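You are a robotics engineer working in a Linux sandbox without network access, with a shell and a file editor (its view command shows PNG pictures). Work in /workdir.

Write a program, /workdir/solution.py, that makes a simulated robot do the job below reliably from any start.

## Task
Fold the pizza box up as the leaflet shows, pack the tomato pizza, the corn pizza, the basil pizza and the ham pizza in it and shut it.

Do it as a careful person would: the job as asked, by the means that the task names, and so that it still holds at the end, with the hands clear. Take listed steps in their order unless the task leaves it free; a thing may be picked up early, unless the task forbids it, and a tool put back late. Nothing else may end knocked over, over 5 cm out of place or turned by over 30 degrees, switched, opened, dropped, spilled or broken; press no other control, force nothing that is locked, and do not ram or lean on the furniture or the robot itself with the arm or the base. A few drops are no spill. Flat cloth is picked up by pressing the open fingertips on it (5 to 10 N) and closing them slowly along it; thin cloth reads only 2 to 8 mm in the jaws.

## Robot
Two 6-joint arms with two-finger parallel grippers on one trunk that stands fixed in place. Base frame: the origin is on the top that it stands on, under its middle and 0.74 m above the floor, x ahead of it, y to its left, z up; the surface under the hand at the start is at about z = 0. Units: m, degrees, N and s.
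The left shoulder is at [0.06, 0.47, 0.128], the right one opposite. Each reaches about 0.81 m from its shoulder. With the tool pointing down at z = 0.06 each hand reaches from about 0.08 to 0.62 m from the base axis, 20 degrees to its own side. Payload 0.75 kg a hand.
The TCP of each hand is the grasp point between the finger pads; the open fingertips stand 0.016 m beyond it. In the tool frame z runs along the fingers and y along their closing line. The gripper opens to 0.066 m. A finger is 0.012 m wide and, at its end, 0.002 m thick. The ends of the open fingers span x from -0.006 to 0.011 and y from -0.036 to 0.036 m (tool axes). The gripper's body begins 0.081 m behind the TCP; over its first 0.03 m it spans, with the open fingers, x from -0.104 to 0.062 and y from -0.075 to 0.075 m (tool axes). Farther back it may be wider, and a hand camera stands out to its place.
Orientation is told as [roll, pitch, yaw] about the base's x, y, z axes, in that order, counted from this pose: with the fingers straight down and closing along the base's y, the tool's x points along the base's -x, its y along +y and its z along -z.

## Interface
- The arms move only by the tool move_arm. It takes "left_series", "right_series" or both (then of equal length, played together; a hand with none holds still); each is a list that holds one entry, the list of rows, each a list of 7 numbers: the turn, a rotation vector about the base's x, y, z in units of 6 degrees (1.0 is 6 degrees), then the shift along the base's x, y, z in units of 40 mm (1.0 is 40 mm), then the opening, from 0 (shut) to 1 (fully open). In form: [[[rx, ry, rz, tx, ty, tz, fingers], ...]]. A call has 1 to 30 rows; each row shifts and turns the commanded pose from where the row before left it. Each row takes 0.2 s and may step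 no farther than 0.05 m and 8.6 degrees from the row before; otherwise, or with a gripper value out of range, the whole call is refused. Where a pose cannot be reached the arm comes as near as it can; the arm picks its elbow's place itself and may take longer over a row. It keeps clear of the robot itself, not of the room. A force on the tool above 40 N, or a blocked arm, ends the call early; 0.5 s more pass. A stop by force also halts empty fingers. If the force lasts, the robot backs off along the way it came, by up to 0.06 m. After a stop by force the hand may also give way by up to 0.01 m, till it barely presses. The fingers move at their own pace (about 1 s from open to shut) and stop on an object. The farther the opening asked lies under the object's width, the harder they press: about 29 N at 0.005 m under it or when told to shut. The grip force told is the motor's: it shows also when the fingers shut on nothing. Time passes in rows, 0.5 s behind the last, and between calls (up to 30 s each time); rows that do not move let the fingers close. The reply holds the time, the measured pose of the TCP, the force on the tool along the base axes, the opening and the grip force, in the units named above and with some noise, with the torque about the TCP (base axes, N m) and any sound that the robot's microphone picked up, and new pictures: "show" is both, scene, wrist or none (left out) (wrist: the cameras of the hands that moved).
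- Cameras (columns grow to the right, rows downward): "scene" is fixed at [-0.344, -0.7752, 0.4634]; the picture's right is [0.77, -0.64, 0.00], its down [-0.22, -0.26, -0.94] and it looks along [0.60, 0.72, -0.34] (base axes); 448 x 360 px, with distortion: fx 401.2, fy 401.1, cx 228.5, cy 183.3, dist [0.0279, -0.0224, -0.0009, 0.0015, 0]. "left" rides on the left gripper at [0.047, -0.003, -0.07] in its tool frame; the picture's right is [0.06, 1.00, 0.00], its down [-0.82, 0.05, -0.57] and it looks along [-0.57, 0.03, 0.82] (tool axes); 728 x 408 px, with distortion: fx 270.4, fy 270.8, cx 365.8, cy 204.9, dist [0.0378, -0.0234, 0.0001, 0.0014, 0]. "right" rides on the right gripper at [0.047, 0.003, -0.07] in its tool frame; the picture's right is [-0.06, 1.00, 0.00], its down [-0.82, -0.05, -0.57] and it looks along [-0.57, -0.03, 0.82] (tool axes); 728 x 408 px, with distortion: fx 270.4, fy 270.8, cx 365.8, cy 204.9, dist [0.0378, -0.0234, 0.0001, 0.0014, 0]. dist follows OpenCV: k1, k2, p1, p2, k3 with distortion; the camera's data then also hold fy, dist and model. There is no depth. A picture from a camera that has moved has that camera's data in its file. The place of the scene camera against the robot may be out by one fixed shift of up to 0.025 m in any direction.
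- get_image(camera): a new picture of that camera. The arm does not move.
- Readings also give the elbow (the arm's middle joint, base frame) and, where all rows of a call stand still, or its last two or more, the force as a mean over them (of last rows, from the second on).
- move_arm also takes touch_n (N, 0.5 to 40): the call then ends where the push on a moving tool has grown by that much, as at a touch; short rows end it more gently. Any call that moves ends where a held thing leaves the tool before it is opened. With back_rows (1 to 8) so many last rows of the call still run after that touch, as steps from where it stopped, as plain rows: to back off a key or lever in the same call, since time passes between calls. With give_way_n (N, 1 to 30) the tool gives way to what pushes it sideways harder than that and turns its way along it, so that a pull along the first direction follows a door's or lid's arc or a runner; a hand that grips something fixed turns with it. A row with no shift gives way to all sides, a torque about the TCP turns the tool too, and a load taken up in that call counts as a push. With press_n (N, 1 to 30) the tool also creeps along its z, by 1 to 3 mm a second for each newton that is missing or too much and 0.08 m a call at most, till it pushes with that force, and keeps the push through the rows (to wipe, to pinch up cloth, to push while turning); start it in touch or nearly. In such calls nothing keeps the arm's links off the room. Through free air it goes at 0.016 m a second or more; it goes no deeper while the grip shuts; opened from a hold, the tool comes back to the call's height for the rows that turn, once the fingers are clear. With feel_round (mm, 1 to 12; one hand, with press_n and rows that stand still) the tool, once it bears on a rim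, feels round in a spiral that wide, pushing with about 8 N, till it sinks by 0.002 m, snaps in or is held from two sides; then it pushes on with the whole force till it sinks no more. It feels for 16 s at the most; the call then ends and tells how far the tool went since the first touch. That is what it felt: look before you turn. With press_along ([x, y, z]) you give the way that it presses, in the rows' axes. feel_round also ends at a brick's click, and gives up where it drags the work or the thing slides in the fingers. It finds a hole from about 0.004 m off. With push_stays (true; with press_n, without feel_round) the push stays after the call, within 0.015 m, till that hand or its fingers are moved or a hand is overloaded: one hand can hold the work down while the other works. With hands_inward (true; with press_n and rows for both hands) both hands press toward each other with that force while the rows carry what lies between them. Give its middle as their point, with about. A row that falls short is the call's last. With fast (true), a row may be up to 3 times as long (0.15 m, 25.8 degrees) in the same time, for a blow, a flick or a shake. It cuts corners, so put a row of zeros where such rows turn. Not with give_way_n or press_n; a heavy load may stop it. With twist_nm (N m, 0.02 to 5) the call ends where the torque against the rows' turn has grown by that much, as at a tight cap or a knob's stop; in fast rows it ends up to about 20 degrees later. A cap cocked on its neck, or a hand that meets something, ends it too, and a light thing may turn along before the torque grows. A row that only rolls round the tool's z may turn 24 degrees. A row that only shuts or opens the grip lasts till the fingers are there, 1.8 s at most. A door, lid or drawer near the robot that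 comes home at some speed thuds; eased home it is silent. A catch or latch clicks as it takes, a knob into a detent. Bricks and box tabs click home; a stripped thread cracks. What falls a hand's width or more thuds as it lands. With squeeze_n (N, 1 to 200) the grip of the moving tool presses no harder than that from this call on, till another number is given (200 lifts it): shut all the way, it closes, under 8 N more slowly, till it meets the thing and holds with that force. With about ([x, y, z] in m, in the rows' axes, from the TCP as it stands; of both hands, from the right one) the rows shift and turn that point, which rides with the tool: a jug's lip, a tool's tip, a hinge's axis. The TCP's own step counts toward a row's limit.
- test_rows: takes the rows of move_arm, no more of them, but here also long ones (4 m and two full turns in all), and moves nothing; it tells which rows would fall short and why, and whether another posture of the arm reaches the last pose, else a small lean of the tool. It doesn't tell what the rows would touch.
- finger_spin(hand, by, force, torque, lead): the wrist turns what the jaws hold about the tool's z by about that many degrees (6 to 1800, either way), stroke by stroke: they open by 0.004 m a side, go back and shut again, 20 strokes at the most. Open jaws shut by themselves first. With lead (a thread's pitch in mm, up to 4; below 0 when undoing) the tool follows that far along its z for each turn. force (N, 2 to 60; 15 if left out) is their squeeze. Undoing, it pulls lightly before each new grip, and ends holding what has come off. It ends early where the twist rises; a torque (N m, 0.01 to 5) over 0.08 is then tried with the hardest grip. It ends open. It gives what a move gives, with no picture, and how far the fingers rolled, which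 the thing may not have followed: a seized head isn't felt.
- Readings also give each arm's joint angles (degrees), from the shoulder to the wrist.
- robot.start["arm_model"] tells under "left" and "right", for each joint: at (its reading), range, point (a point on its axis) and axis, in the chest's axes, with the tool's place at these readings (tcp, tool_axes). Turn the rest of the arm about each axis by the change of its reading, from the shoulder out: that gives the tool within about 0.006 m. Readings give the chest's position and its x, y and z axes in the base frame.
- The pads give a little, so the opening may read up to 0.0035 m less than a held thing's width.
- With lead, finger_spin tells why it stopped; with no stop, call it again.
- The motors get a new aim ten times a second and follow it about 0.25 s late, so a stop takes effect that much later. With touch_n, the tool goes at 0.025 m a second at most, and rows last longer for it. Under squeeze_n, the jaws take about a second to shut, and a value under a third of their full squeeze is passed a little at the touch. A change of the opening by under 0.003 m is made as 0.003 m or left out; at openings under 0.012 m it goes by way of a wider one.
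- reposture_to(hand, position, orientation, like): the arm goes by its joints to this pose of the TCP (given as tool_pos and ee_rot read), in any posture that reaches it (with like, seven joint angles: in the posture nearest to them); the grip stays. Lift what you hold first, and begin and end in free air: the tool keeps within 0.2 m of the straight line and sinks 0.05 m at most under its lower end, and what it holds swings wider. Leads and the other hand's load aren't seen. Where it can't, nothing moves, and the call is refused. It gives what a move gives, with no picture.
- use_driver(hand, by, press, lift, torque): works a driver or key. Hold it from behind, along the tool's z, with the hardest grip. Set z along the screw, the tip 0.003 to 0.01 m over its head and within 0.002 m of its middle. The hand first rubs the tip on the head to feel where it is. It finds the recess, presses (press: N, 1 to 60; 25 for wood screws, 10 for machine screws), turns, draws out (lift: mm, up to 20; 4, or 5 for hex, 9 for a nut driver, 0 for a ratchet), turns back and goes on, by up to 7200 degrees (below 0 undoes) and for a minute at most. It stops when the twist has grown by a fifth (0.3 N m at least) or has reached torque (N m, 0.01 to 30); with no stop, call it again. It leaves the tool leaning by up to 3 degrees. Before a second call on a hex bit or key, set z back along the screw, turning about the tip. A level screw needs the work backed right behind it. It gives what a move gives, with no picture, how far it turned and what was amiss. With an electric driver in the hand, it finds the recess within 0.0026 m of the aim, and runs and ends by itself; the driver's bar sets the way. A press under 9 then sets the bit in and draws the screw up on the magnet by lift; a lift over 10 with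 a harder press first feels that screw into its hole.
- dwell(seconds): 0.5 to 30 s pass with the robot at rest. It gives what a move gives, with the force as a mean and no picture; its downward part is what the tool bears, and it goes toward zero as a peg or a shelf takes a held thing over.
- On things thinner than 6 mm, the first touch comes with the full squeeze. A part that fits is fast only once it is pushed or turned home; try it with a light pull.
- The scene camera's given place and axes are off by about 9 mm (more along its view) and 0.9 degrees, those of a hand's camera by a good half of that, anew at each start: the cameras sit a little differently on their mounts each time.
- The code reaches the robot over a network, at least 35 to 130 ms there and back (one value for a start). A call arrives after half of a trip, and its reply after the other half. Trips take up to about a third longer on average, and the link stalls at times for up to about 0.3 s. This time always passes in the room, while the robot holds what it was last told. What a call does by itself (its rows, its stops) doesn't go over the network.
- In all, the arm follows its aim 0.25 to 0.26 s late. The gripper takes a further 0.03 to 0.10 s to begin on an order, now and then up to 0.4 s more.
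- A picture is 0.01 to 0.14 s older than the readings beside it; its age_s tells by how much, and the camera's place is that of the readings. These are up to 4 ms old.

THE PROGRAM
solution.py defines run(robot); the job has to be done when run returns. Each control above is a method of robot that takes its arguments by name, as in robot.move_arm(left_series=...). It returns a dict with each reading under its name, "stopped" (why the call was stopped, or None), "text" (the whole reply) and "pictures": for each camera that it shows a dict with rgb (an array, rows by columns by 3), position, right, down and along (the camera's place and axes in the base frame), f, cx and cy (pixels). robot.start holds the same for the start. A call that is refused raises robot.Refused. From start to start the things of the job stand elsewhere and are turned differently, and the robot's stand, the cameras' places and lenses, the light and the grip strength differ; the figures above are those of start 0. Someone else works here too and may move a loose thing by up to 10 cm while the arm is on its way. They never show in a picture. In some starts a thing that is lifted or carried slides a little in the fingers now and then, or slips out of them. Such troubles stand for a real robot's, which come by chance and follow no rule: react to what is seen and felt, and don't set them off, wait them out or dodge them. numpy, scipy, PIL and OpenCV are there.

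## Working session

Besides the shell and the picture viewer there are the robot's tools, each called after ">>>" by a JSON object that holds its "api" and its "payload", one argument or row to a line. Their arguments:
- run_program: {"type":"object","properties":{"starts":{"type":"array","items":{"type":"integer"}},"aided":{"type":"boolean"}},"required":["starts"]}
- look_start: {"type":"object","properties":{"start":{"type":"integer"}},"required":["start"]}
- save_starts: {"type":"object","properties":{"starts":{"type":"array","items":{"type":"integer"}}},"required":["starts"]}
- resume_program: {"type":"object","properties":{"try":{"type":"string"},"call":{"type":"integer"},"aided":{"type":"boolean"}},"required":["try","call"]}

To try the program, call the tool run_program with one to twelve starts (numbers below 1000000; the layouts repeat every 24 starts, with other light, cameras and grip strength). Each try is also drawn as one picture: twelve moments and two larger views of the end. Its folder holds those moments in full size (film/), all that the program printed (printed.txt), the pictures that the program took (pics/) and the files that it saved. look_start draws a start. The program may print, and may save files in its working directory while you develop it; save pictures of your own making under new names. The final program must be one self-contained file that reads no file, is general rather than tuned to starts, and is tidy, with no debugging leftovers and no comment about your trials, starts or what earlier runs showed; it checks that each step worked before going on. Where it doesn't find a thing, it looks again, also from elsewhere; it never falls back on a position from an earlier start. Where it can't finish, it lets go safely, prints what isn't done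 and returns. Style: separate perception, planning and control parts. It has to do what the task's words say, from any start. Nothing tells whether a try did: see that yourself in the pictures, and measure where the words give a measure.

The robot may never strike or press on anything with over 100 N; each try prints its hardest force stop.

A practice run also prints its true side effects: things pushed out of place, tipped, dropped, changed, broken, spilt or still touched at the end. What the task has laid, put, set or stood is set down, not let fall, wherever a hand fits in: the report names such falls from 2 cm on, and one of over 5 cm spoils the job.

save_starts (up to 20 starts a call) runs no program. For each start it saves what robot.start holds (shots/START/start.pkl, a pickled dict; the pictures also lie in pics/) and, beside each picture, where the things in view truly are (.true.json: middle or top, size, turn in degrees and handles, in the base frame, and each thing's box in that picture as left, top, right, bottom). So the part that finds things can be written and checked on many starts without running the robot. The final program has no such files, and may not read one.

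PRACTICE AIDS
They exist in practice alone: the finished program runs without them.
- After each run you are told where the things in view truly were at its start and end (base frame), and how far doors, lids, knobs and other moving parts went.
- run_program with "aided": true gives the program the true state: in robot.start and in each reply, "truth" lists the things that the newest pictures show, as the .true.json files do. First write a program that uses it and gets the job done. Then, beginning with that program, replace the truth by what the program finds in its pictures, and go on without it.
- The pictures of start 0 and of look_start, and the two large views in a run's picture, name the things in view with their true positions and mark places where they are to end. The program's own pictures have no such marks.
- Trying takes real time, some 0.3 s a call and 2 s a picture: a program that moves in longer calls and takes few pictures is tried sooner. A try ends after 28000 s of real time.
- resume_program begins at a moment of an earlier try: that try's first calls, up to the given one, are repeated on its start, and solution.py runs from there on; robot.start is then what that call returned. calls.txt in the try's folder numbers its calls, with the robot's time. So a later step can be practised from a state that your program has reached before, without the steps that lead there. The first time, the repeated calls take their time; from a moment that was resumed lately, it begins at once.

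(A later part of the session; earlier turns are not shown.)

>>> {"api": "run_program", "payload": {
  "starts": [212,213,214,215,216,217,218,219,220,221,222,223],
  "aided": false
}}

```text
start 212: the program ran to its end; ended at 1594 s after 717 calls; force stops 2, the hardest at 40 N; side effects: none; picture: runs/118_start212/film.png
truly, at the start (base frame, m): pizza box middle [0.255, -0.041, 0.002], turned -172.0 degrees; tomato pizza middle [0.202, 0.202, 0.021], turned 92.0 degrees; pizza box inside top [0.255, -0.042, 0.003], turned -172.0 degrees; corn pizza middle [0.204, 0.296, 0.021], turned 175.0 degrees; basil pizza middle [0.1, 0.298, 0.021], turned -89.0 degrees; ham pizza middle [0.098, 0.204, 0.021], turned -4.0 degrees; pizza box lid flap middle [0.302, -0.373, 0.002], turned to 0.0 degrees (shut 90.0, open 0.0); pizza box left lid wing middle [0.388, -0.256, 0.002], turned to 0.0 degrees (shut 90.0, open 0.0); pizza box lid middle [0.287, -0.267, 0.002], turned to -0.0 degrees (shut 90.0, open 0.0); pizza box right lid wing middle [0.187, -0.284, 0.002], turned to 0.0 degrees (shut 90.0, open 0.0); pizza box left back ear middle [0.381, -0.14, 0.002], turned to 0.0 degrees (shut 90.0, open 0.0); pizza box back wall middle [0.271, -0.156, 0.002], turned to -0.0 degrees (shut 90.0, open 0.0); wooden serving board middle [0.151, 0.25, 0.006], turned 89.0 degrees; pizza box right back ear middle [0.161, -0.172, 0.002], turned to 0.0 degrees (shut 90.0, open 0.0); pizza box inner wall middle [0.23, 0.131, 0.002], turned to -0.0 degrees (shut 90.0, open 0.0); pizza box left front ear middle [0.348, 0.091, 0.002], turned to -0.0 degrees (shut 90.0, open 0.0)
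truly, at the end (base frame, m): pizza box middle [0.202, -0.013, 0.002], turned -180.0 degrees; tomato pizza middle [0.171, -0.058, 0.012], turned 90.0 degrees; pizza box inside top [0.202, -0.015, 0.003], turned -180.0 degrees; corn pizza middle [0.24, -0.046, 0.012], turned 91.0 degrees; basil pizza middle [0.229, 0.024, 0.012], turned -90.0 degrees; ham pizza middle [0.163, 0.013, 0.012], turned 91.0 degrees; wooden serving board middle [0.151, 0.251, 0.006], turned 89.0 degrees; pizza box left back ear middle [0.261, -0.101, 0.027], turned to 89.6 degrees (shut 90.0, open 0.0); pizza box back wall middle [0.202, -0.105, 0.027], turned to 89.5 degrees (shut 90.0, open 0.0); pizza box wall top middle [0.201, 0.075, 0.052], turned to 90.4 degrees (shut 90.0, open 0.0); pizza box front wall middle [0.201, 0.079, 0.027], turned to 89.4 degrees (shut 90.0, open 0.0); pizza box inner wall middle [0.201, 0.071, 0.027], turned to 88.8 degrees (shut 90.0, open 0.0); pizza box lid flap middle [0.201, 0.068, 0.025], turned to 87.4 degrees (shut 90.0, open 0.0); pizza box lid middle [0.202, -0.019, 0.048], turned to 92.7 degrees (shut 90.0, open 0.0); pizza box left lid wing middle [0.284, -0.016, 0.029], turned to 88.6 degrees (shut 90.0, open 0.0); pizza box left side middle [0.289, -0.013, 0.027], turned to 89.5 degrees (shut 90.0, open 0.0)
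truly, parts that move: pizza box lid flap turns from 90 (shut) to 0 (open) degrees: 0 at the start, 0 to 141.4 on the way, 87.4 at the end; pizza box left lid wing turns from 90 (shut) to 0 (open) degrees: 0 at the start, 0 to 155.1 on the way, 88.6 at the end; pizza box lid turns from 90 (shut) to 0 (open) degrees: -0 at the start, -0.7 to 92.7 on the way, 92.7 at the end; pizza box right lid wing turns from 90 (shut) to 0 (open) degrees: 0 at the start, 0 to 153.1 on the way, 90.1 at the end; pizza box left back ear turns from 90 (shut) to 0 (open) degrees: 0 at the start, -36.2 to 153.3 on the way, 89.6 at the end; pizza box back wall turns from 90 (shut) to 0 (open) degrees: -0 at the start, -0.9 to 90.5 on the way, 89.5 at the end; pizza box right back ear turns from 90 (shut) to 0 (open) degrees: 0 at the start, -65 to 152.8 on the way, 89.6 at the end; pizza box inner wall turns from 90 (shut) to 0 (open) degrees: -0 at the start, -0 to 143.6 on the way, 88.8 at the end
The box is folded, holds the four pizzas and is shut.

start 213: the program ran to its end; ended at 1763 s after 781 calls; force stops 2, the hardest at 42 N; side effects: none; picture: runs/118_start213/film.png
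truly, at the start (base frame, m): pizza box middle [0.191, -0.072, 0.002], turned -171.0 degrees; tomato pizza middle [0.15, 0.199, 0.021], turned 81.0 degrees; pizza box inside top [0.192, -0.074, 0.003], turned -171.0 degrees; corn pizza middle [0.169, 0.291, 0.021], turned 164.0 degrees; basil pizza middle [0.067, 0.313, 0.021], turned -100.0 degrees; ham pizza middle [0.048, 0.221, 0.021], turned -15.0 degrees; pizza box lid flap middle [0.243, -0.403, 0.002], turned to 0.0 degrees (shut 90.0, open 0.0); pizza box left lid wing middle [0.327, -0.285, 0.002], turned to 0.0 degrees (shut 90.0, open 0.0); pizza box lid middle [0.226, -0.298, 0.002], turned to 0.0 degrees (shut 90.0, open 0.0); pizza box left back ear middle [0.319, -0.17, 0.002], turned to 0.0 degrees (shut 90.0, open 0.0); pizza box right lid wing middle [0.126, -0.317, 0.002], turned to 0.0 degrees (shut 90.0, open 0.0); wooden serving board middle [0.109, 0.256, 0.006], turned 78.0 degrees; pizza box back wall middle [0.209, -0.188, 0.002], turned to -0.0 degrees (shut 90.0, open 0.0); pizza box right back ear middle [0.099, -0.204, 0.002], turned to 0.0 degrees (shut 90.0, open 0.0)
truly, at the end (base frame, m): pizza box middle [0.194, -0.019, 0.002], turned 179.0 degrees; tomato pizza middle [0.172, -0.058, 0.012], turned 89.0 degrees; corn pizza middle [0.232, -0.05, 0.012], turned -1.0 degrees; basil pizza middle [0.224, 0.019, 0.012], turned -91.0 degrees; ham pizza middle [0.156, 0.008, 0.012], turned 89.0 degrees; wooden serving board middle [0.109, 0.256, 0.006], turned 78.0 degrees; pizza box left back ear middle [0.251, -0.109, 0.027], turned to 89.5 degrees (shut 90.0, open 0.0); pizza box back wall middle [0.192, -0.111, 0.027], turned to 89.2 degrees (shut 90.0, open 0.0); pizza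 box wall top middle [0.196, 0.069, 0.052], turned to 88.4 degrees (shut 90.0, open 0.0); pizza box right back ear middle [0.134, -0.107, 0.027], turned to 89.5 degrees (shut 90.0, open 0.0); pizza box front wall middle [0.196, 0.072, 0.027], turned to 89.4 degrees (shut 90.0, open 0.0); pizza box inner wall middle [0.196, 0.065, 0.027], turned to 90.7 degrees (shut 90.0, open 0.0); pizza box lid flap middle [0.195, 0.061, 0.024], turned to 87.1 degrees (shut 90.0, open 0.0); pizza box lid middle [0.194, -0.025, 0.048], turned to 93.0 degrees (shut 90.0, open 0.0); pizza box left side middle [0.281, -0.021, 0.027], turned to 89.5 degrees (shut 90.0, open 0.0); pizza box right side middle [0.107, -0.018, 0.027], turned to 89.5 degrees (shut 90.0, open 0.0)
truly, parts that move: pizza box lid flap turns from 90 (shut) to 0 (open) degrees: 0 at the start, 0 to 134.9 on the way, 87.1 at the end; pizza box left lid wing turns from 90 (shut) to 0 (open) degrees: 0 at the start, 0 to 151.9 on the way, 89.9 at the end; pizza box lid turns from 90 (shut) to 0 (open) degrees: 0 at the start, -0.8 to 93 on the way, 93 at the end; pizza box left back ear turns from 90 (shut) to 0 (open) degrees: 0 at the start, -67.3 to 152.9 on the way, 89.5 at the end; pizza box right lid wing turns from 90 (shut) to 0 (open) degrees: 0 at the start, 0 to 150.7 on the way, 89.1 at the end; pizza box back wall turns from 90 (shut) to 0 (open) degrees: -0 at the start, -1.2 to 90.5 on the way, 89.2 at the end; pizza box right back ear turns from 90 (shut) to 0 (open) degrees: 0 at the start, -67.5 to 151 on the way, 89.5 at the end; pizza box inner wall turns from 90 (shut) to 0 (open) degrees: 0 at the start, -0.1 to 144.5 on the way, 90.7 at the end
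The box is folded, holds the four pizzas and is shut.

start 214: the program ran to its end; ended at 1590 s after 704 calls; force stops 1, the hardest at 40 N; side effects: none; picture: runs/118_start214/film.png
truly, at the start (base frame, m): pizza box middle [0.197, -0.107, 0.002], turned 177.0 degrees; tomato pizza middle [0.225, 0.19, 0.021], turned 96.0 degrees; pizza box inside top [0.197, -0.109, 0.003], turned 177.0 degrees; corn pizza middle [0.22, 0.284, 0.021], turned 179.0 degrees; basil pizza middle [0.116, 0.279, 0.021], turned -85.0 degrees; ham pizza middle [0.121, 0.185, 0.021], turned 0.0 degrees; pizza box left lid wing middle [0.287, -0.344, 0.002], turned to 0.0 degrees (shut 90.0, open 0.0); pizza box lid flap middle [0.181, -0.442, 0.002], turned to 0.0 degrees (shut 90.0, open 0.0); pizza box lid middle [0.186, -0.335, 0.002], turned to 0.0 degrees (shut 90.0, open 0.0); pizza box left back ear middle [0.303, -0.229, 0.002], turned to 0.0 degrees (shut 90.0, open 0.0); pizza box back wall middle [0.191, -0.224, 0.002], turned to -0.0 degrees (shut 90.0, open 0.0); wooden serving board middle [0.17, 0.235, 0.006], turned 93.0 degrees; pizza box right lid wing middle [0.084, -0.334, 0.002], turned to 0.0 degrees (shut 90.0, open 0.0); pizza box left side middle [0.309, -0.113, 0.002], turned to 0.0 degrees (shut 90.0, open 0.0); pizza box right back ear middle [0.08, -0.218, 0.002], turned to 0.0 degrees (shut 90.0, open 0.0)
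truly, at the end (base frame, m): pizza box middle [0.188, -0.022, 0.002], turned 179.0 degrees; tomato pizza middle [0.158, -0.065, 0.012], turned 90.0 degrees; pizza box inside top [0.188, -0.024, 0.003], turned 179.0 degrees; corn pizza middle [0.225, -0.049, 0.012], turned 89.0 degrees; basil pizza middle [0.215, 0.016, 0.012], turned -91.0 degrees; ham pizza middle [0.148, 0.007, 0.012], turned 89.0 degrees; wooden serving board middle [0.17, 0.235, 0.006], turned 93.0 degrees; pizza box left back ear middle [0.246, -0.11, 0.027], turned to 91.1 degrees (shut 90.0, open 0.0); pizza box back wall middle [0.187, -0.114, 0.027], turned to 89.9 degrees (shut 90.0, open 0.0); pizza box right back ear middle [0.129, -0.109, 0.027], turned to 91.1 degrees (shut 90.0, open 0.0); pizza box wall top middle [0.19, 0.067, 0.052], turned to 89.8 degrees (shut 90.0, open 0.0); pizza box front wall middle [0.19, 0.07, 0.027], turned to 89.4 degrees (shut 90.0, open 0.0); pizza box inner wall middle [0.189, 0.063, 0.027], turned to 89.4 degrees (shut 90.0, open 0.0); pizza box lid flap middle [0.189, 0.059, 0.024], turned to 87.9 degrees (shut 90.0, open 0.0); pizza box lid middle [0.188, -0.027, 0.048], turned to 92.3 degrees (shut 90.0, open 0.0); pizza box left lid wing middle [0.271, -0.025, 0.029], turned to 87.9 degrees (shut 90.0, open 0.0)
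truly, parts that move: pizza box left lid wing turns from 90 (shut) to 0 (open) degrees: 0 at the start, 0 to 154.3 on the way, 87.9 at the end; pizza box lid flap turns from 90 (shut) to 0 (open) degrees: 0 at the start, 0 to 143.3 on the way, 87.9 at the end; pizza box lid turns from 90 (shut) to 0 (open) degrees: 0 at the start, -0.8 to 92.3 on the way, 92.3 at the end; pizza box left back ear turns from 90 (shut) to 0 (open) degrees: 0 at the start, -29 to 153.6 on the way, 91.1 at the end; pizza box back wall turns from 90 (shut) to 0 (open) degrees: -0 at the start, -0.7 to 90.5 on the way, 89.9 at the end; pizza box right lid wing turns from 90 (shut) to 0 (open) degrees: 0 at the start, 0 to 146.7 on the way, 87.9 at the end; pizza box left side turns from 90 (shut) to 0 (open) degrees: 0 at the start, 0 to 148.5 on the way, 89.5 at the end; pizza box right back ear turns from 90 (shut) to 0 (open) degrees: 0 at the start, -68.6 to 152.9 on the way, 91.1 at the end
The box is folded, holds the four pizzas and is shut.

start 215: the program ran to its end; ended at 1631 s after 721 calls; force stops 0; side effects: none; picture: runs/118_start215/film.png
truly, at the start (base frame, m): pizza box middle [0.16, -0.071, 0.002], turned -179.0 degrees; tomato pizza middle [0.192, 0.24, 0.021], turned 123.0 degrees; pizza box inside top [0.16, -0.072, 0.003], turned -179.0 degrees; corn pizza middle [0.145, 0.322, 0.021], turned -154.0 degrees; basil pizza middle [0.055, 0.269, 0.021], turned -58.0 degrees; ham pizza middle [0.102, 0.188, 0.021], turned 27.0 degrees; pizza box left lid wing middle [0.264, -0.301, 0.002], turned to 0.0 degrees (shut 90.0, open 0.0); pizza box lid flap middle [0.164, -0.406, 0.002], turned to 0.0 degrees (shut 90.0, open 0.0);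 pizza box lid middle [0.163, -0.299, 0.002], turned to 0.0 degrees (shut 90.0, open 0.0); pizza box left back ear middle [0.273, -0.186, 0.002], turned to 0.0 degrees (shut 90.0, open 0.0); wooden serving board middle [0.124, 0.255, 0.006], turned 120.0 degrees; pizza box back wall middle [0.162, -0.187, 0.002], turned to -0.0 degrees (shut 90.0, open 0.0); pizza box right lid wing middle [0.061, -0.303, 0.002], turned to 0.0 degrees (shut 90.0, open 0.0)
truly, at the end (base frame, m): pizza box middle [0.197, -0.015, 0.002], turned 180.0 degrees; tomato pizza middle [0.164, -0.061, 0.012], turned 89.0 degrees; corn pizza middle [0.231, -0.044, 0.012], turned 90.0 degrees; basil pizza middle [0.223, 0.02, 0.012], turned -91.0 degrees; ham pizza middle [0.155, 0.012, 0.012], turned 90.0 degrees; wooden serving board middle [0.124, 0.255, 0.006], turned 120.0 degrees; pizza box left back ear middle [0.255, -0.103, 0.027], turned to 89.7 degrees (shut 90.0, open 0.0); pizza box back wall middle [0.196, -0.106, 0.027], turned to 90.2 degrees (shut 90.0, open 0.0); pizza box wall top middle [0.197, 0.074, 0.052], turned to 77.8 degrees (shut 90.0, open 0.0); pizza box right back ear middle [0.137, -0.102, 0.027], turned to 89.7 degrees (shut 90.0, open 0.0); pizza box front wall middle [0.197, 0.077, 0.027], turned to 89.6 degrees (shut 90.0, open 0.0); pizza box inner wall middle [0.197, 0.07, 0.028], turned to 101.2 degrees (shut 90.0, open 0.0); pizza box lid flap middle [0.197, 0.067, 0.024], turned to 88.3 degrees (shut 90.0, open 0.0); pizza box lid middle [0.197, -0.019, 0.048], turned to 92.0 degrees (shut 90.0, open 0.0); pizza box left side middle [0.283, -0.015, 0.027], turned to 89.5 degrees (shut 90.0, open 0.0); pizza box right side middle [0.11, -0.014, 0.027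], turned to 89.5 degrees (shut 90.0, open 0.0)
truly, parts that move: pizza box left lid wing turns from 90 (shut) to 0 (open) degrees: 0 at the start, 0 to 151.4 on the way, 87.9 at the end; pizza box lid flap turns from 90 (shut) to 0 (open) degrees: 0 at the start, 0 to 146.2 on the way, 88.3 at the end; pizza box lid turns from 90 (shut) to 0 (open) degrees: 0 at the start, -0.8 to 92 on the way, 92 at the end; pizza box left back ear turns from 90 (shut) to 0 (open) degrees: 0 at the start, -61 to 152.5 on the way, 89.7 at the end; pizza box back wall turns from 90 (shut) to 0 (open) degrees: -0 at the start, -0.8 to 90.5 on the way, 90.2 at the end; pizza box right lid wing turns from 90 (shut) to 0 (open) degrees: 0 at the start, 0 to 154.5 on the way, 91 at the end; pizza box inner wall turns from 90 (shut) to 0 (open) degrees: 0 at the start, -0.1 to 140 on the way, 101.2 at the end; pizza box wall top turns from 90 (shut) to 0 (open) degrees: -0 at the start, -0.6 to 80.7 on the way, 77.8 at the end
The box is folded, holds the four pizzas and is shut.

start 216: the program ran to its end; ended at 1624 s after 683 calls; force stops 0; side effects: none; picture: runs/118_start216/film.png
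truly, at the start (base frame, m): pizza box middle [0.188, 0.071, 0.002], turned 29.0 degrees; tomato pizza middle [0.112, -0.203, 0.021], turned -85.0 degrees; pizza box inside top [0.187, 0.072, 0.003], turned 29.0 degrees; corn pizza middle [0.115, -0.297, 0.021], turned -2.0 degrees; basil pizza middle [0.219, -0.292, 0.021], turned 94.0 degrees; ham pizza middle [0.215, -0.198, 0.021], turned 179.0 degrees; wooden serving board middle [0.165, -0.247, 0.006], turned -88.0 degrees; pizza box right lid wing middle [0.164, 0.322, 0.002], turned to 0.0 degrees (shut 90.0, open 0.0); pizza box right back ear middle [0.229, 0.227, 0.002], turned to 0.0 degrees (shut 90.0, open 0.0); leaflet middle [0.462, 0.102, 0.133], turned -88.0 degrees; pizza box inner wall middle [0.272, -0.081, 0.002], turned to 0.0 degrees (shut 90.0, open 0.0); pizza box wall top middle [0.258, -0.056, 0.002], turned to -0.0 degrees (shut 90.0, open 0.0); pizza box right side middle [0.285, 0.125, 0.002], turned to 0.0 degrees (shut 90.0, open 0.0); pizza box left front ear middle [0.148, -0.086, 0.002], turned to -0.0 degrees (shut 90.0, open 0.0)
truly, at the end (base frame, m): wooden serving board middle [0.165, -0.247, 0.006], turned -88.0 degrees; pizza box back wall middle [0.188, 0.113, 0.027], turned to 87.5 degrees (shut 90.0, open 0.0); pizza box wall top middle [0.184, -0.068, 0.052], turned to 90.5 degrees (shut 90.0, open 0.0); pizza box front wall middle [0.184, -0.072, 0.027], turned to 89.4 degrees (shut 90.0, open 0.0); pizza box inner wall middle [0.184, -0.065, 0.027], turned to 88.6 degrees (shut 90.0, open 0.0); pizza box lid flap middle [0.185, -0.06, 0.032], turned to 87.4 degrees (shut 90.0, open 0.0); leaflet middle [0.462, 0.102, 0.133], turned -88.0 degrees; pizza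 box lid middle [0.186, 0.027, 0.052], turned to 92.3 degrees (shut 90.0, open 0.0); pizza box right lid wing middle [0.268, 0.022, 0.032], turned to 91.8 degrees (shut 90.0, open 0.0); pizza box right side middle [0.273, 0.018, 0.027], turned to 89.5 degrees (shut 90.0, open 0.0); pizza box left lid wing middle [0.104, 0.025, 0.032], turned to 89.7 degrees (shut 90.0, open 0.0); pizza box left side middle [0.099, 0.022, 0.027], turned to 89.5 degrees (shut 90.0, open 0.0)
truly, parts that move: pizza box right lid wing turns from 90 (shut) to 0 (open) degrees: 0 at the start, 0 to 154.9 on the way, 91.8 at the end; pizza box right back ear turns from 90 (shut) to 0 (open) degrees: 0 at the start, -69.7 to 152.5 on the way, 89.4 at the end; pizza box inner wall turns from 90 (shut) to 0 (open) degrees: 0 at the start, -0.1 to 143.3 on the way, 88.6 at the end; pizza box wall top turns from 90 (shut) to 0 (open) degrees: -0 at the start, -0.9 to 93.9 on the way, 90.5 at the end; pizza box right side turns from 90 (shut) to 0 (open) degrees: 0 at the start, 0 to 158.1 on the way, 89.5 at the end; pizza box left front ear turns from 90 (shut) to 0 (open) degrees: -0 at the start, -23.8 to 151.6 on the way, 89.6 at the end; pizza box back wall turns from 90 (shut) to 0 (open) degrees: -0 at the start, -1.1 to 90.5 on the way, 87.5 at the end; pizza box lid turns from 90 (shut) to 0 (open) degrees: 0 at the start, -0.9 to 92.6 on the way, 92.3 at the end
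The box is folded, holds the four pizzas and is shut.

start 217: the program ran to its end; ended at 1548 s after 683 calls; force stops 0; side effects: none; picture: runs/118_start217/film.png
truly, at the start (base frame, m): pizza box middle [0.183, -0.065, 0.002], turned 169.0 degrees; tomato pizza middle [0.103, 0.207, 0.021], turned 97.0 degrees; pizza box inside top [0.182, -0.066, 0.003], turned 169.0 degrees; corn pizza middle [0.096, 0.3, 0.021], turned -180.0 degrees; basil pizza middle [-0.008, 0.292, 0.021], turned -84.0 degrees; ham pizza middle [0.0, 0.199, 0.021], turned 1.0 degrees; pizza box left lid wing middle [0.238, -0.312, 0.002], turned to 0.0 degrees (shut 90.0, open 0.0); pizza box lid flap middle [0.118, -0.394, 0.002], turned to 0.0 degrees (shut 90.0, open 0.0); pizza box left back ear middle [0.27, -0.2, 0.002], turned to 0.0 degrees (shut 90.0, open 0.0); pizza box lid middle [0.139, -0.289, 0.002], turned to 0.0 degrees (shut 90.0, open 0.0); pizza box back wall middle [0.16, -0.179, 0.002], turned to -0.0 degrees (shut 90.0, open 0.0); wooden serving board middle [0.048, 0.25, 0.006], turned 94.0 degrees; pizza box left side middle [0.292, -0.086, 0.002], turned to 0.0 degrees (shut 90.0, open 0.0)
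truly, at the end (base frame, m): pizza box middle [0.198, -0.018, 0.002], turned -180.0 degrees; tomato pizza middle [0.172, -0.061, 0.012], turned 90.0 degrees; pizza box inside top [0.198, -0.019, 0.003], turned -180.0 degrees; corn pizza middle [0.237, -0.047, 0.012], turned 90.0 degrees; basil pizza middle [0.226, 0.02, 0.012], turned -90.0 degrees; ham pizza middle [0.161, 0.01, 0.012], turned -179.0 degrees; wooden serving board middle [0.048, 0.25, 0.006], turned 94.0 degrees; pizza box left back ear middle [0.256, -0.106, 0.027], turned to 89.8 degrees (shut 90.0, open 0.0); pizza box back wall middle [0.198, -0.109, 0.027], turned to 90.0 degrees (shut 90.0, open 0.0); pizza box wall top middle [0.198, 0.071, 0.052], turned to 88.1 degrees (shut 90.0, open 0.0); pizza box right back ear middle [0.139, -0.106, 0.027], turned to 89.9 degrees (shut 90.0, open 0.0); pizza box front wall middle [0.198, 0.074, 0.027], turned to 89.4 degrees (shut 90.0, open 0.0); pizza box inner wall middle [0.198, 0.067, 0.027], turned to 91.1 degrees (shut 90.0, open 0.0); pizza box lid flap middle [0.198, 0.064, 0.024], turned to 88.1 degrees (shut 90.0, open 0.0); pizza box lid middle [0.198, -0.023, 0.048], turned to 92.2 degrees (shut 90.0, open 0.0); pizza box left lid wing middle [0.28, -0.02, 0.029], turned to 87.9 degrees (shut 90.0, open 0.0)
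truly, parts that move: pizza box left lid wing turns from 90 (shut) to 0 (open) degrees: 0 at the start, 0 to 146.4 on the way, 87.9 at the end; pizza box lid flap turns from 90 (shut) to 0 (open) degrees: 0 at the start, 0 to 144.3 on the way, 88.1 at the end; pizza box left back ear turns from 90 (shut) to 0 (open) degrees: 0 at the start, -35.5 to 152.6 on the way, 89.8 at the end; pizza box lid turns from 90 (shut) to 0 (open) degrees: 0 at the start, -0.8 to 92.2 on the way, 92.2 at the end; pizza box back wall turns from 90 (shut) to 0 (open) degrees: -0 at the start, -0.9 to 90.5 on the way, 90 at the end; pizza box left side turns from 90 (shut) to 0 (open) degrees: 0 at the start, 0 to 150.1 on the way, 89.5 at the end; pizza box inner wall turns from 90 (shut) to 0 (open) degrees: 0 at the start, -0.1 to 143.4 on the way, 91.1 at the end; pizza box wall top turns from 90 (shut) to 0 (open) degrees: -0 at the start, -0.4 to 91.3 on the way, 88.1 at the end
The box is folded, holds the four pizzas and is shut.

start 218: the program ran to its end; ended at 1611 s after 716 calls; force stops 1, the hardest at 40 N; side effects: none; picture: runs/118_start218/film.png
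truly, at the start (base frame, m): pizza box middle [0.205, -0.076, 0.002], turned -174.0 degrees; tomato pizza middle [0.135, 0.206, 0.021], turned 120.0 degrees; pizza box inside top [0.205, -0.078, 0.003], turned -174.0 degrees; corn pizza middle [0.092, 0.29, 0.021], turned -157.0 degrees; basil pizza middle [0.0, 0.242, 0.021], turned -61.0 degrees; ham pizza middle [0.042, 0.159, 0.021], turned 24.0 degrees; pizza box lid flap middle [0.24, -0.41, 0.002], turned to 0.0 degrees (shut 90.0, open 0.0); pizza box left lid wing middle [0.33, -0.296, 0.002], turned to 0.0 degrees (shut 90.0, open 0.0); pizza box lid middle [0.229, -0.303, 0.002], turned to 0.0 degrees (shut 90.0, open 0.0); pizza box left back ear middle [0.328, -0.18, 0.002], turned to 0.0 degrees (shut 90.0, open 0.0); pizza box right lid wing middle [0.128, -0.317, 0.002], turned to 0.0 degrees (shut 90.0, open 0.0); pizza box back wall middle [0.217, -0.192, 0.002], turned to -0.0 degrees (shut 90.0, open 0.0); pizza box right back ear middle [0.106, -0.203, 0.002], turned to 0.0 degrees (shut 90.0, open 0.0); wooden serving board middle [0.067, 0.224, 0.006], turned 117.0 degrees; pizza box left front ear middle [0.304, 0.052, 0.002], turned to -0.0 degrees (shut 90.0, open 0.0); pizza box inner wall middle [0.187, 0.096, 0.002], turned to 0.0 degrees (shut 90.0, open 0.0)
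truly, at the end (base frame, m): pizza box middle [0.193, -0.015, 0.002], turned -180.0 degrees; tomato pizza middle [0.171, -0.056, 0.012], turned 91.0 degrees; pizza box inside top [0.193, -0.017, 0.003], turned -180.0 degrees; corn pizza middle [0.231, -0.041, 0.012], turned 91.0 degrees; basil pizza middle [0.218, 0.028, 0.012], turned -90.0 degrees; ham pizza middle [0.151, 0.014, 0.012], turned 90.0 degrees; wooden serving board middle [0.067, 0.224, 0.006], turned 117.0 degrees; pizza box left back ear middle [0.253, -0.103, 0.027], turned to 89.8 degrees (shut 90.0, open 0.0); pizza box back wall middle [0.194, -0.107, 0.027], turned to 89.5 degrees (shut 90.0, open 0.0); pizza box wall top middle [0.193, 0.074, 0.052], turned to 90.8 degrees (shut 90.0, open 0.0); pizza box right back ear middle [0.135, -0.104, 0.027], turned to 89.6 degrees (shut 90.0, open 0.0); pizza box front wall middle [0.193, 0.077, 0.027], turned to 89.4 degrees (shut 90.0, open 0.0); pizza box inner wall middle [0.193, 0.07, 0.027], turned to 88.4 degrees (shut 90.0, open 0.0); pizza box lid flap middle [0.193, 0.066, 0.024], turned to 87.4 degrees (shut 90.0, open 0.0); pizza box lid middle [0.193, -0.02, 0.048], turned to 92.7 degrees (shut 90.0, open 0.0); pizza box left side middle [0.28, -0.014, 0.027], turned to 89.5 degrees (shut 90.0, open 0.0)
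truly, parts that move: pizza box lid flap turns from 90 (shut) to 0 (open) degrees: 0 at the start, 0 to 142.5 on the way, 87.4 at the end; pizza box left lid wing turns from 90 (shut) to 0 (open) degrees: 0 at the start, 0 to 151.4 on the way, 89.3 at the end; pizza box lid turns from 90 (shut) to 0 (open) degrees: 0 at the start, -0.8 to 92.7 on the way, 92.7 at the end; pizza box left back ear turns from 90 (shut) to 0 (open) degrees: 0 at the start, -33.8 to 152.8 on the way, 89.8 at the end; pizza box right lid wing turns from 90 (shut) to 0 (open) degrees: 0 at the start, 0 to 153.7 on the way, 87.9 at the end; pizza box back wall turns from 90 (shut) to 0 (open) degrees: -0 at the start, -0.9 to 90.5 on the way, 89.5 at the end; pizza box right back ear turns from 90 (shut) to 0 (open) degrees: 0 at the start, -70.4 to 151.6 on the way, 89.6 at the end; pizza box left front ear turns from 90 (shut) to 0 (open) degrees: -0 at the start, -33.2 to 152.7 on the way, 89.6 at the end
The box is folded, holds the four pizzas and is shut.

start 219: the program ran to its end; ended at 1628 s after 699 calls; force stops 0; side effects: none; picture: runs/118_start219/film.png
truly, at the start (base frame, m): pizza box middle [0.203, 0.104, 0.002], turned 10.0 degrees; tomato pizza middle [0.141, -0.17, 0.021], turned -85.0 degrees; pizza box inside top [0.203, 0.106, 0.003], turned 10.0 degrees; corn pizza middle [0.144, -0.264, 0.021], turned -2.0 degrees; basil pizza middle [0.248, -0.26, 0.021], turned 94.0 degrees; ham pizza middle [0.245, -0.166, 0.021], turned 179.0 degrees; leaflet middle [0.474, 0.061, 0.133], turned -84.0 degrees; pizza box right front ear middle [0.334, 0.009, 0.002], turned to -0.0 degrees (shut 90.0, open 0.0); pizza box right side middle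 [0.313, 0.124, 0.002], turned to 0.0 degrees (shut 90.0, open 0.0); pizza box front wall middle [0.224, -0.011, 0.002], turned to -0.0 degrees (shut 90.0, open 0.0); pizza box wall top middle [0.229, -0.039, 0.002], turned to -0.0 degrees (shut 90.0, open 0.0); pizza box inner wall middle [0.234, -0.066, 0.002], turned to 0.0 degrees (shut 90.0, open 0.0); pizza box right back ear middle [0.292, 0.239, 0.002], turned to 0.0 degrees (shut 90.0, open 0.0); pizza box left front ear middle [0.115, -0.032, 0.002], turned to -0.0 degrees (shut 90.0, open 0.0); pizza box back wall middle [0.182, 0.219, 0.002], turned to -0.0 degrees (shut 90.0, open 0.0); pizza box left side middle [0.093, 0.084, 0.002], turned to 0.0 degrees (shut 90.0, open 0.0)
truly, at the end (base frame, m): wooden serving board middle [0.195, -0.215, 0.006], turned -88.0 degrees; pizza box back wall middle [0.192, 0.113, 0.027], turned to 87.5 degrees (shut 90.0, open 0.0); pizza box wall top middle [0.193, -0.068, 0.052], turned to 91.0 degrees (shut 90.0, open 0.0); pizza box front wall middle [0.193, -0.071, 0.027], turned to 89.4 degrees (shut 90.0, open 0.0); pizza box inner wall middle [0.193, -0.064, 0.027], turned to 88.2 degrees (shut 90.0, open 0.0); pizza box lid flap middle [0.193, -0.06, 0.03], turned to 86.7 degrees (shut 90.0, open 0.0); pizza box lid middle [0.193, 0.028, 0.051], turned to 93.0 degrees (shut 90.0, open 0.0); pizza box right lid wing middle [0.275, 0.025, 0.031], turned to 88.1 degrees (shut 90.0, open 0.0); pizza box right side middle [0.279, 0.021, 0.027], turned to 89.5 degrees (shut 90.0, open 0.0); leaflet middle [0.474, 0.061, 0.133], turned -84.0 degrees; pizza box left lid wing middle [0.111, 0.024, 0.031], turned to 90.8 degrees (shut 90.0, open 0.0); pizza box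 left side middle [0.106, 0.02, 0.027], turned to 89.5 degrees (shut 90.0, open 0.0)
truly, parts that move: pizza box right front ear turns from 90 (shut) to 0 (open) degrees: -0 at the start, -70.1 to 152.2 on the way, 89.6 at the end; pizza box right side turns from 90 (shut) to 0 (open) degrees: 0 at the start, 0 to 158.4 on the way, 89.5 at the end; pizza box front wall turns from 90 (shut) to 0 (open) degrees: -0 at the start, -0.2 to 90.8 on the way, 89.4 at the end; pizza box wall top turns from 90 (shut) to 0 (open) degrees: -0 at the start, -0.7 to 93.9 on the way, 91 at the end; pizza box inner wall turns from 90 (shut) to 0 (open) degrees: 0 at the start, -0.2 to 138.2 on the way, 88.2 at the end; pizza box right back ear turns from 90 (shut) to 0 (open) degrees: 0 at the start, -70 to 152.5 on the way, 89.5 at the end; pizza box left front ear turns from 90 (shut) to 0 (open) degrees: -0 at the start, -60.9 to 152.7 on the way, 89.6 at the end; pizza box back wall turns from 90 (shut) to 0 (open) degrees: -0 at the start, -1 to 90.5 on the way, 87.5 at the end
The box is folded, holds the four pizzas and is shut.

start 220: the program ran to its end; ended at 1663 s after 732 calls; force stops 2, the hardest at 41 N; side effects: none; picture: runs/118_start220/film.png
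truly, at the start (base frame, m): pizza box middle [0.194, 0.102, 0.002], turned -3.0 degrees; tomato pizza middle [0.113, -0.199, 0.021], turned -80.0 degrees; pizza box inside top [0.194, 0.103, 0.003], turned -3.0 degrees; corn pizza middle [0.125, -0.293, 0.021], turned 3.0 degrees; basil pizza middle [0.228, -0.28, 0.021], turned 99.0 degrees; ham pizza middle [0.216, -0.186, 0.021], turned -176.0 degrees; pizza box right lid wing middle [0.306, 0.328, 0.002], turned to 0.0 degrees (shut 90.0, open 0.0); pizza box lid flap middle [0.209, 0.437, 0.002], turned to 0.0 degrees (shut 90.0, open 0.0); pizza box lid middle [0.204, 0.33, 0.002], turned to 0.0 degrees (shut 90.0, open 0.0); pizza box right back ear middle [0.31, 0.213, 0.002], turned to 0.0 degrees (shut 90.0, open 0.0); wooden serving board middle [0.171, -0.239, 0.006], turned -83.0 degrees; pizza box back wall middle [0.199, 0.218, 0.002], turned to -0.0 degrees (shut 90.0, open 0.0); pizza box left lid wing middle [0.103, 0.338, 0.002], turned to 0.0 degrees (shut 90.0, open 0.0)
truly, at the end (base frame, m): wooden serving board middle [0.171, -0.239, 0.006], turned -83.0 degrees; pizza box back wall middle [0.191, 0.112, 0.027], turned to 90.2 degrees (shut 90.0, open 0.0); pizza box wall top middle [0.195, -0.068, 0.052], turned to 88.7 degrees (shut 90.0, open 0.0); pizza box front wall middle [0.195, -0.071, 0.027], turned to 89.4 degrees (shut 90.0, open 0.0); pizza box inner wall middle [0.194, -0.064, 0.027], turned to 90.5 degrees (shut 90.0, open 0.0); pizza box lid middle [0.193, 0.025, 0.048], turned to 92.0 degrees (shut 90.0, open 0.0); pizza box right lid wing middle [0.276, 0.024, 0.029], turned to 87.9 degrees (shut 90.0, open 0.0); pizza box right side middle [0.28, 0.022, 0.027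], turned to 89.5 degrees (shut 90.0, open 0.0); leaflet middle [0.433, -0.019, 0.133], turned -99.0 degrees; pizza box left lid wing middle [0.11, 0.021, 0.029], turned to 87.9 degrees (shut 90.0, open 0.0); pizza box left side middle [0.106, 0.019, 0.027], turned to 89.5 degrees (shut 90.0, open 0.0)
truly, parts that move: pizza box right lid wing turns from 90 (shut) to 0 (open) degrees: 0 at the start, 0 to 148.8 on the way, 87.9 at the end; pizza box lid flap turns from 90 (shut) to 0 (open) degrees: 0 at the start, 0 to 145.7 on the way, 88.2 at the end; pizza box lid turns from 90 (shut) to 0 (open) degrees: 0 at the start, -1 to 92 on the way, 92 at the end; pizza box right back ear turns from 90 (shut) to 0 (open) degrees: 0 at the start, -48.2 to 153.3 on the way, 89.7 at the end; pizza box back wall turns from 90 (shut) to 0 (open) degrees: -0 at the start, -0.2 to 90.5 on the way, 90.2 at the end; pizza box left lid wing turns from 90 (shut) to 0 (open) degrees: 0 at the start, 0 to 147.3 on the way, 87.9 at the end; pizza box left back ear turns from 90 (shut) to 0 (open) degrees: 0 at the start, -70.2 to 152.9 on the way, 89.7 at the end; pizza box left side turns from 90 (shut) to 0 (open) degrees: 0 at the start, 0 to 158.1 on the way, 89.5 at the end
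The box is folded, holds the four pizzas and is shut.

start 221: the program ran to its end; ended at 1634 s after 722 calls; force stops 0; side effects: none; picture: runs/118_start221/film.png
truly, at the start (base frame, m): pizza box middle [0.181, 0.065, 0.002], turned -3.0 degrees; tomato pizza middle [0.002, -0.189, 0.021], turned -86.0 degrees; pizza box inside top [0.181, 0.067, 0.003], turned -3.0 degrees; corn pizza middle [0.003, -0.283, 0.021], turned -3.0 degrees; basil pizza middle [0.107, -0.282, 0.021], turned 93.0 degrees; ham pizza middle [0.106, -0.188, 0.021], turned 178.0 degrees; pizza box right front ear middle [0.286, -0.059, 0.002], turned to -0.0 degrees (shut 90.0, open 0.0); leaflet middle [0.444, 0.071, 0.133], turned -86.0 degrees; pizza box right side middle [0.292, 0.059, 0.002], turned to 0.0 degrees (shut 90.0, open 0.0); pizza box front wall middle [0.174, -0.052, 0.002], turned to -0.0 degrees (shut 90.0, open 0.0); pizza box wall top middle [0.173, -0.08, 0.002], turned to -0.0 degrees (shut 90.0, open 0.0); pizza box inner wall middle [0.171, -0.108, 0.002], turned to 0.0 degrees (shut 90.0, open 0.0); pizza box right back ear middle [0.299, 0.175, 0.002], turned to 0.0 degrees (shut 90.0, open 0.0); pizza box back wall middle [0.188, 0.182, 0.002], turned to -0.0 degrees (shut 90.0, open 0.0); pizza box left front ear middle [0.063, -0.046, 0.002], turned to -0.0 degrees (shut 90.0, open 0.0); pizza box left side middle [0.069, 0.071, 0.002], turned to 0.0 degrees (shut 90.0, open 0.0)
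truly, at the end (base frame, m): wooden serving board middle [0.055, -0.235, 0.006], turned -89.0 degrees; pizza box back wall middle [0.198, 0.111, 0.027], turned to 89.8 degrees (shut 90.0, open 0.0); pizza box wall top middle [0.199, -0.069, 0.052], turned to 90.9 degrees (shut 90.0, open 0.0); pizza box front wall middle [0.199, -0.072, 0.027], turned to 89.4 degrees (shut 90.0, open 0.0); pizza box inner wall middle [0.199, -0.065, 0.027], turned to 88.3 degrees (shut 90.0, open 0.0); leaflet middle [0.445, 0.071, 0.133], turned -87.0 degrees; pizza box lid middle [0.199, 0.025, 0.048], turned to 92.4 degrees (shut 90.0, open 0.0); pizza box right lid wing middle [0.281, 0.023, 0.029], turned to 87.9 degrees (shut 90.0, open 0.0); pizza box right side middle [0.285, 0.02, 0.027], turned to 89.5 degrees (shut 90.0, open 0.0); pizza box left lid wing middle [0.116, 0.021, 0.029], turned to 89.1 degrees (shut 90.0, open 0.0); pizza box left side middle [0.112, 0.019, 0.027], turned to 89.5 degrees (shut 90.0, open 0.0)
truly, parts that move: pizza box right front ear turns from 90 (shut) to 0 (open) degrees: -0 at the start, -71 to 153.6 on the way, 89.6 at the end; pizza box right side turns from 90 (shut) to 0 (open) degrees: 0 at the start, 0 to 158.7 on the way, 89.5 at the end; pizza box front wall turns from 90 (shut) to 0 (open) degrees: -0 at the start, -0.2 to 91.2 on the way, 89.4 at the end; pizza box wall top turns from 90 (shut) to 0 (open) degrees: -0 at the start, -0.4 to 94.6 on the way, 90.9 at the end; pizza box inner wall turns from 90 (shut) to 0 (open) degrees: 0 at the start, -0.1 to 134.4 on the way, 88.3 at the end; pizza box right back ear turns from 90 (shut) to 0 (open) degrees: 0 at the start, -71.1 to 152.9 on the way, 89.6 at the end; pizza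 box back wall turns from 90 (shut) to 0 (open) degrees: -0 at the start, -0.4 to 90.5 on the way, 89.8 at the end; pizza box left front ear turns from 90 (shut) to 0 (open) degrees: -0 at the start, -55.8 to 152.3 on the way, 89.6 at the end
The box is folded, holds the four pizzas and is shut.

start 222: the program ran to its end; ended at 1621 s after 705 calls; force stops 0; side effects: none; picture: runs/118_start222/film.png
truly, at the start (base frame, m): pizza box middle [0.182, -0.094, 0.002], turned 151.0 degrees; tomato pizza middle [0.156, 0.234, 0.021], turned 128.0 degrees; pizza box inside top [0.181, -0.096, 0.003], turned 151.0 degrees; corn pizza middle [0.102, 0.31, 0.021], turned -149.0 degrees; basil pizza middle [0.017, 0.25, 0.021], turned -53.0 degrees; ham pizza middle [0.071, 0.174, 0.021], turned 32.0 degrees; pizza box wall top middle [0.251, 0.033, 0.002], turned to -0.0 degrees (shut 90.0, open 0.0); pizza box front wall middle [0.238, 0.008, 0.002], turned to -0.0 degrees (shut 90.0, open 0.0); pizza box inner wall middle [0.265, 0.057, 0.002], turned to 0.0 degrees (shut 90.0, open 0.0); pizza box left front ear middle [0.336, -0.045, 0.002], turned to -0.0 degrees (shut 90.0, open 0.0); pizza box right front ear middle [0.14, 0.062, 0.002], turned to -0.0 degrees (shut 90.0, open 0.0); pizza box left side middle [0.28, -0.148, 0.002], turned to 0.0 degrees (shut 90.0, open 0.0); pizza box right side middle [0.084, -0.041, 0.002], turned to 0.0 degrees (shut 90.0, open 0.0); pizza box back wall middle [0.126, -0.197, 0.002], turned to -0.0 degrees (shut 90.0, open 0.0); pizza box left back ear middle [0.224, -0.25, 0.002], turned to 0.0 degrees (shut 90.0, open 0.0); pizza box right back ear middle [0.028, -0.143, 0.002], turned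 to 0.0 degrees (shut 90.0, open 0.0)
truly, at the end (base frame, m): pizza box middle [0.193, -0.019, 0.002], turned -180.0 degrees; tomato pizza middle [0.165, -0.065, 0.012], turned 91.0 degrees; corn pizza middle [0.228, -0.048, 0.012], turned 90.0 degrees; basil pizza middle [0.222, 0.023, 0.012], turned 0.0 degrees; ham pizza middle [0.153, 0.009, 0.012], turned 90.0 degrees; wooden serving board middle [0.086, 0.242, 0.006], turned 125.0 degrees; pizza box back wall middle [0.193, -0.111, 0.027], turned to 88.3 degrees (shut 90.0, open 0.0); pizza box left back ear middle [0.252, -0.106, 0.027], turned to 90.5 degrees (shut 90.0, open 0.0); pizza box wall top middle [0.192, 0.07, 0.052], turned to 90.3 degrees (shut 90.0, open 0.0); pizza box front wall middle [0.192, 0.073, 0.027], turned to 89.4 degrees (shut 90.0, open 0.0); pizza box inner wall middle [0.192, 0.066, 0.027], turned to 88.9 degrees (shut 90.0, open 0.0); pizza box lid flap middle [0.192, 0.062, 0.024], turned to 86.0 degrees (shut 90.0, open 0.0); pizza box lid middle [0.193, -0.025, 0.048], turned to 93.8 degrees (shut 90.0, open 0.0); pizza box left lid wing middle [0.276, -0.022, 0.029], turned to 87.9 degrees (shut 90.0, open 0.0); pizza box left side middle [0.28, -0.018, 0.027], turned to 89.6 degrees (shut 90.0, open 0.0); pizza box right lid wing middle [0.11, -0.023, 0.029], turned to 87.9 degrees (shut 90.0, open 0.0)
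truly, parts that move: pizza box wall top turns from 90 (shut) to 0 (open) degrees: -0 at the start, -0.6 to 93.9 on the way, 90.3 at the end; pizza box front wall turns from 90 (shut) to 0 (open) degrees: -0 at the start, -0.2 to 90.6 on the way, 89.4 at the end; pizza box inner wall turns from 90 (shut) to 0 (open) degrees: 0 at the start, -0.1 to 140.3 on the way, 88.9 at the end; pizza box left front ear turns from 90 (shut) to 0 (open) degrees: -0 at the start, -27.2 to 152.5 on the way, 89.6 at the end; pizza box right front ear turns from 90 (shut) to 0 (open) degrees: -0 at the start, -69.8 to 152.9 on the way, 89.6 at the end; pizza box left side turns from 90 (shut) to 0 (open) degrees: 0 at the start, 0 to 145.9 on the way, 89.6 at the end; pizza box right side turns from 90 (shut) to 0 (open) degrees: 0 at the start, 0 to 158 on the way, 89.6 at the end; pizza box back wall turns from 90 (shut) to 0 (open) degrees: -0 at the start, -0.8 to 90.5 on the way, 88.3 at the end
The box is folded, holds the four pizzas and is shut.

start 223: the program ran to its end; ended at 1604 s after 732 calls; force stops 3, the hardest at 42 N; side effects: none; picture: runs/118_start223/film.png
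truly, at the start (base frame, m): pizza box middle [0.174, 0.129, 0.002], turned 6.0 degrees; tomato pizza middle [0.134, -0.209, 0.021], turned -76.0 degrees; pizza box inside top [0.174, 0.131, 0.003], turned 6.0 degrees; corn pizza middle [0.153, -0.301, 0.021], turned 7.0 degrees; basil pizza middle [0.255, -0.281, 0.021], turned 103.0 degrees; ham pizza middle [0.236, -0.189, 0.021], turned -172.0 degrees; pizza box right front ear middle [0.297, 0.024, 0.002], turned to -0.0 degrees (shut 90.0, open 0.0); pizza box front wall middle [0.186, 0.013, 0.002], turned to -0.0 degrees (shut 90.0, open 0.0); pizza box wall top middle [0.189, -0.015, 0.002], turned to -0.0 degrees (shut 90.0, open 0.0); pizza box inner wall middle [0.192, -0.043, 0.002], turned to 0.0 degrees (shut 90.0, open 0.0); leaflet middle [0.466, 0.114, 0.133], turned -80.0 degrees; pizza box right side middle [0.285, 0.141, 0.002], turned to 0.0 degrees (shut 90.0, open 0.0); pizza box left front ear middle [0.076, 0.0, 0.002], turned to -0.0 degrees (shut 90.0, open 0.0); pizza box right back ear middle [0.273, 0.256, 0.002], turned to 0.0 degrees (shut 90.0, open 0.0); pizza box left side middle [0.063, 0.117, 0.002], turned to 0.0 degrees (shut 90.0, open 0.0); wooden serving board middle [0.195, -0.245, 0.006], turned -79.0 degrees
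truly, at the end (base frame, m): wooden serving board middle [0.195, -0.245, 0.006], turned -79.0 degrees; pizza box back wall middle [0.189, 0.112, 0.027], turned to 89.3 degrees (shut 90.0, open 0.0); pizza box wall top middle [0.189, -0.069, 0.051], turned to 91.3 degrees (shut 90.0, open 0.0); leaflet middle [0.466, 0.114, 0.133], turned -80.0 degrees; pizza box front wall middle [0.189, -0.072, 0.027], turned to 89.4 degrees (shut 90.0, open 0.0); pizza box inner wall middle [0.189, -0.065, 0.027], turned to 87.9 degrees (shut 90.0, open 0.0); pizza box lid middle [0.189, 0.025, 0.048], turned to 92.8 degrees (shut 90.0, open 0.0); pizza box right lid wing middle [0.271, 0.023, 0.029], turned to 87.9 degrees (shut 90.0, open 0.0); pizza box right side middle [0.275, 0.02, 0.027], turned to 89.5 degrees (shut 90.0, open 0.0); pizza box left lid wing middle [0.106, 0.023, 0.029], turned to 88.4 degrees (shut 90.0, open 0.0); pizza box left side middle [0.102, 0.02, 0.027], turned to 89.5 degrees (shut 90.0, open 0.0)
truly, parts that move: pizza box right front ear turns from 90 (shut) to 0 (open) degrees: -0 at the start, -39.2 to 152.8 on the way, 89.6 at the end; pizza box front wall turns from 90 (shut) to 0 (open) degrees: -0 at the start, -0.2 to 90.6 on the way, 89.4 at the end; pizza box wall top turns from 90 (shut) to 0 (open) degrees: -0 at the start, -1 to 94.4 on the way, 91.3 at the end; pizza box inner wall turns from 90 (shut) to 0 (open) degrees: 0 at the start, -0.1 to 136 on the way, 87.9 at the end; pizza box right side turns from 90 (shut) to 0 (open) degrees: 0 at the start, 0 to 151.2 on the way, 89.5 at the end; pizza box left front ear turns from 90 (shut) to 0 (open) degrees: -0 at the start, -64.1 to 152.2 on the way, 89.6 at the end; pizza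 box right back ear turns from 90 (shut) to 0 (open) degrees: 0 at the start, -39.7 to 152.8 on the way, 89.6 at the end; pizza box left side turns from 90 (shut) to 0 (open) degrees: 0 at the start, 0 to 156.4 on the way, 89.5 at the end
The box is folded, holds the four pizzas and is shut.
```

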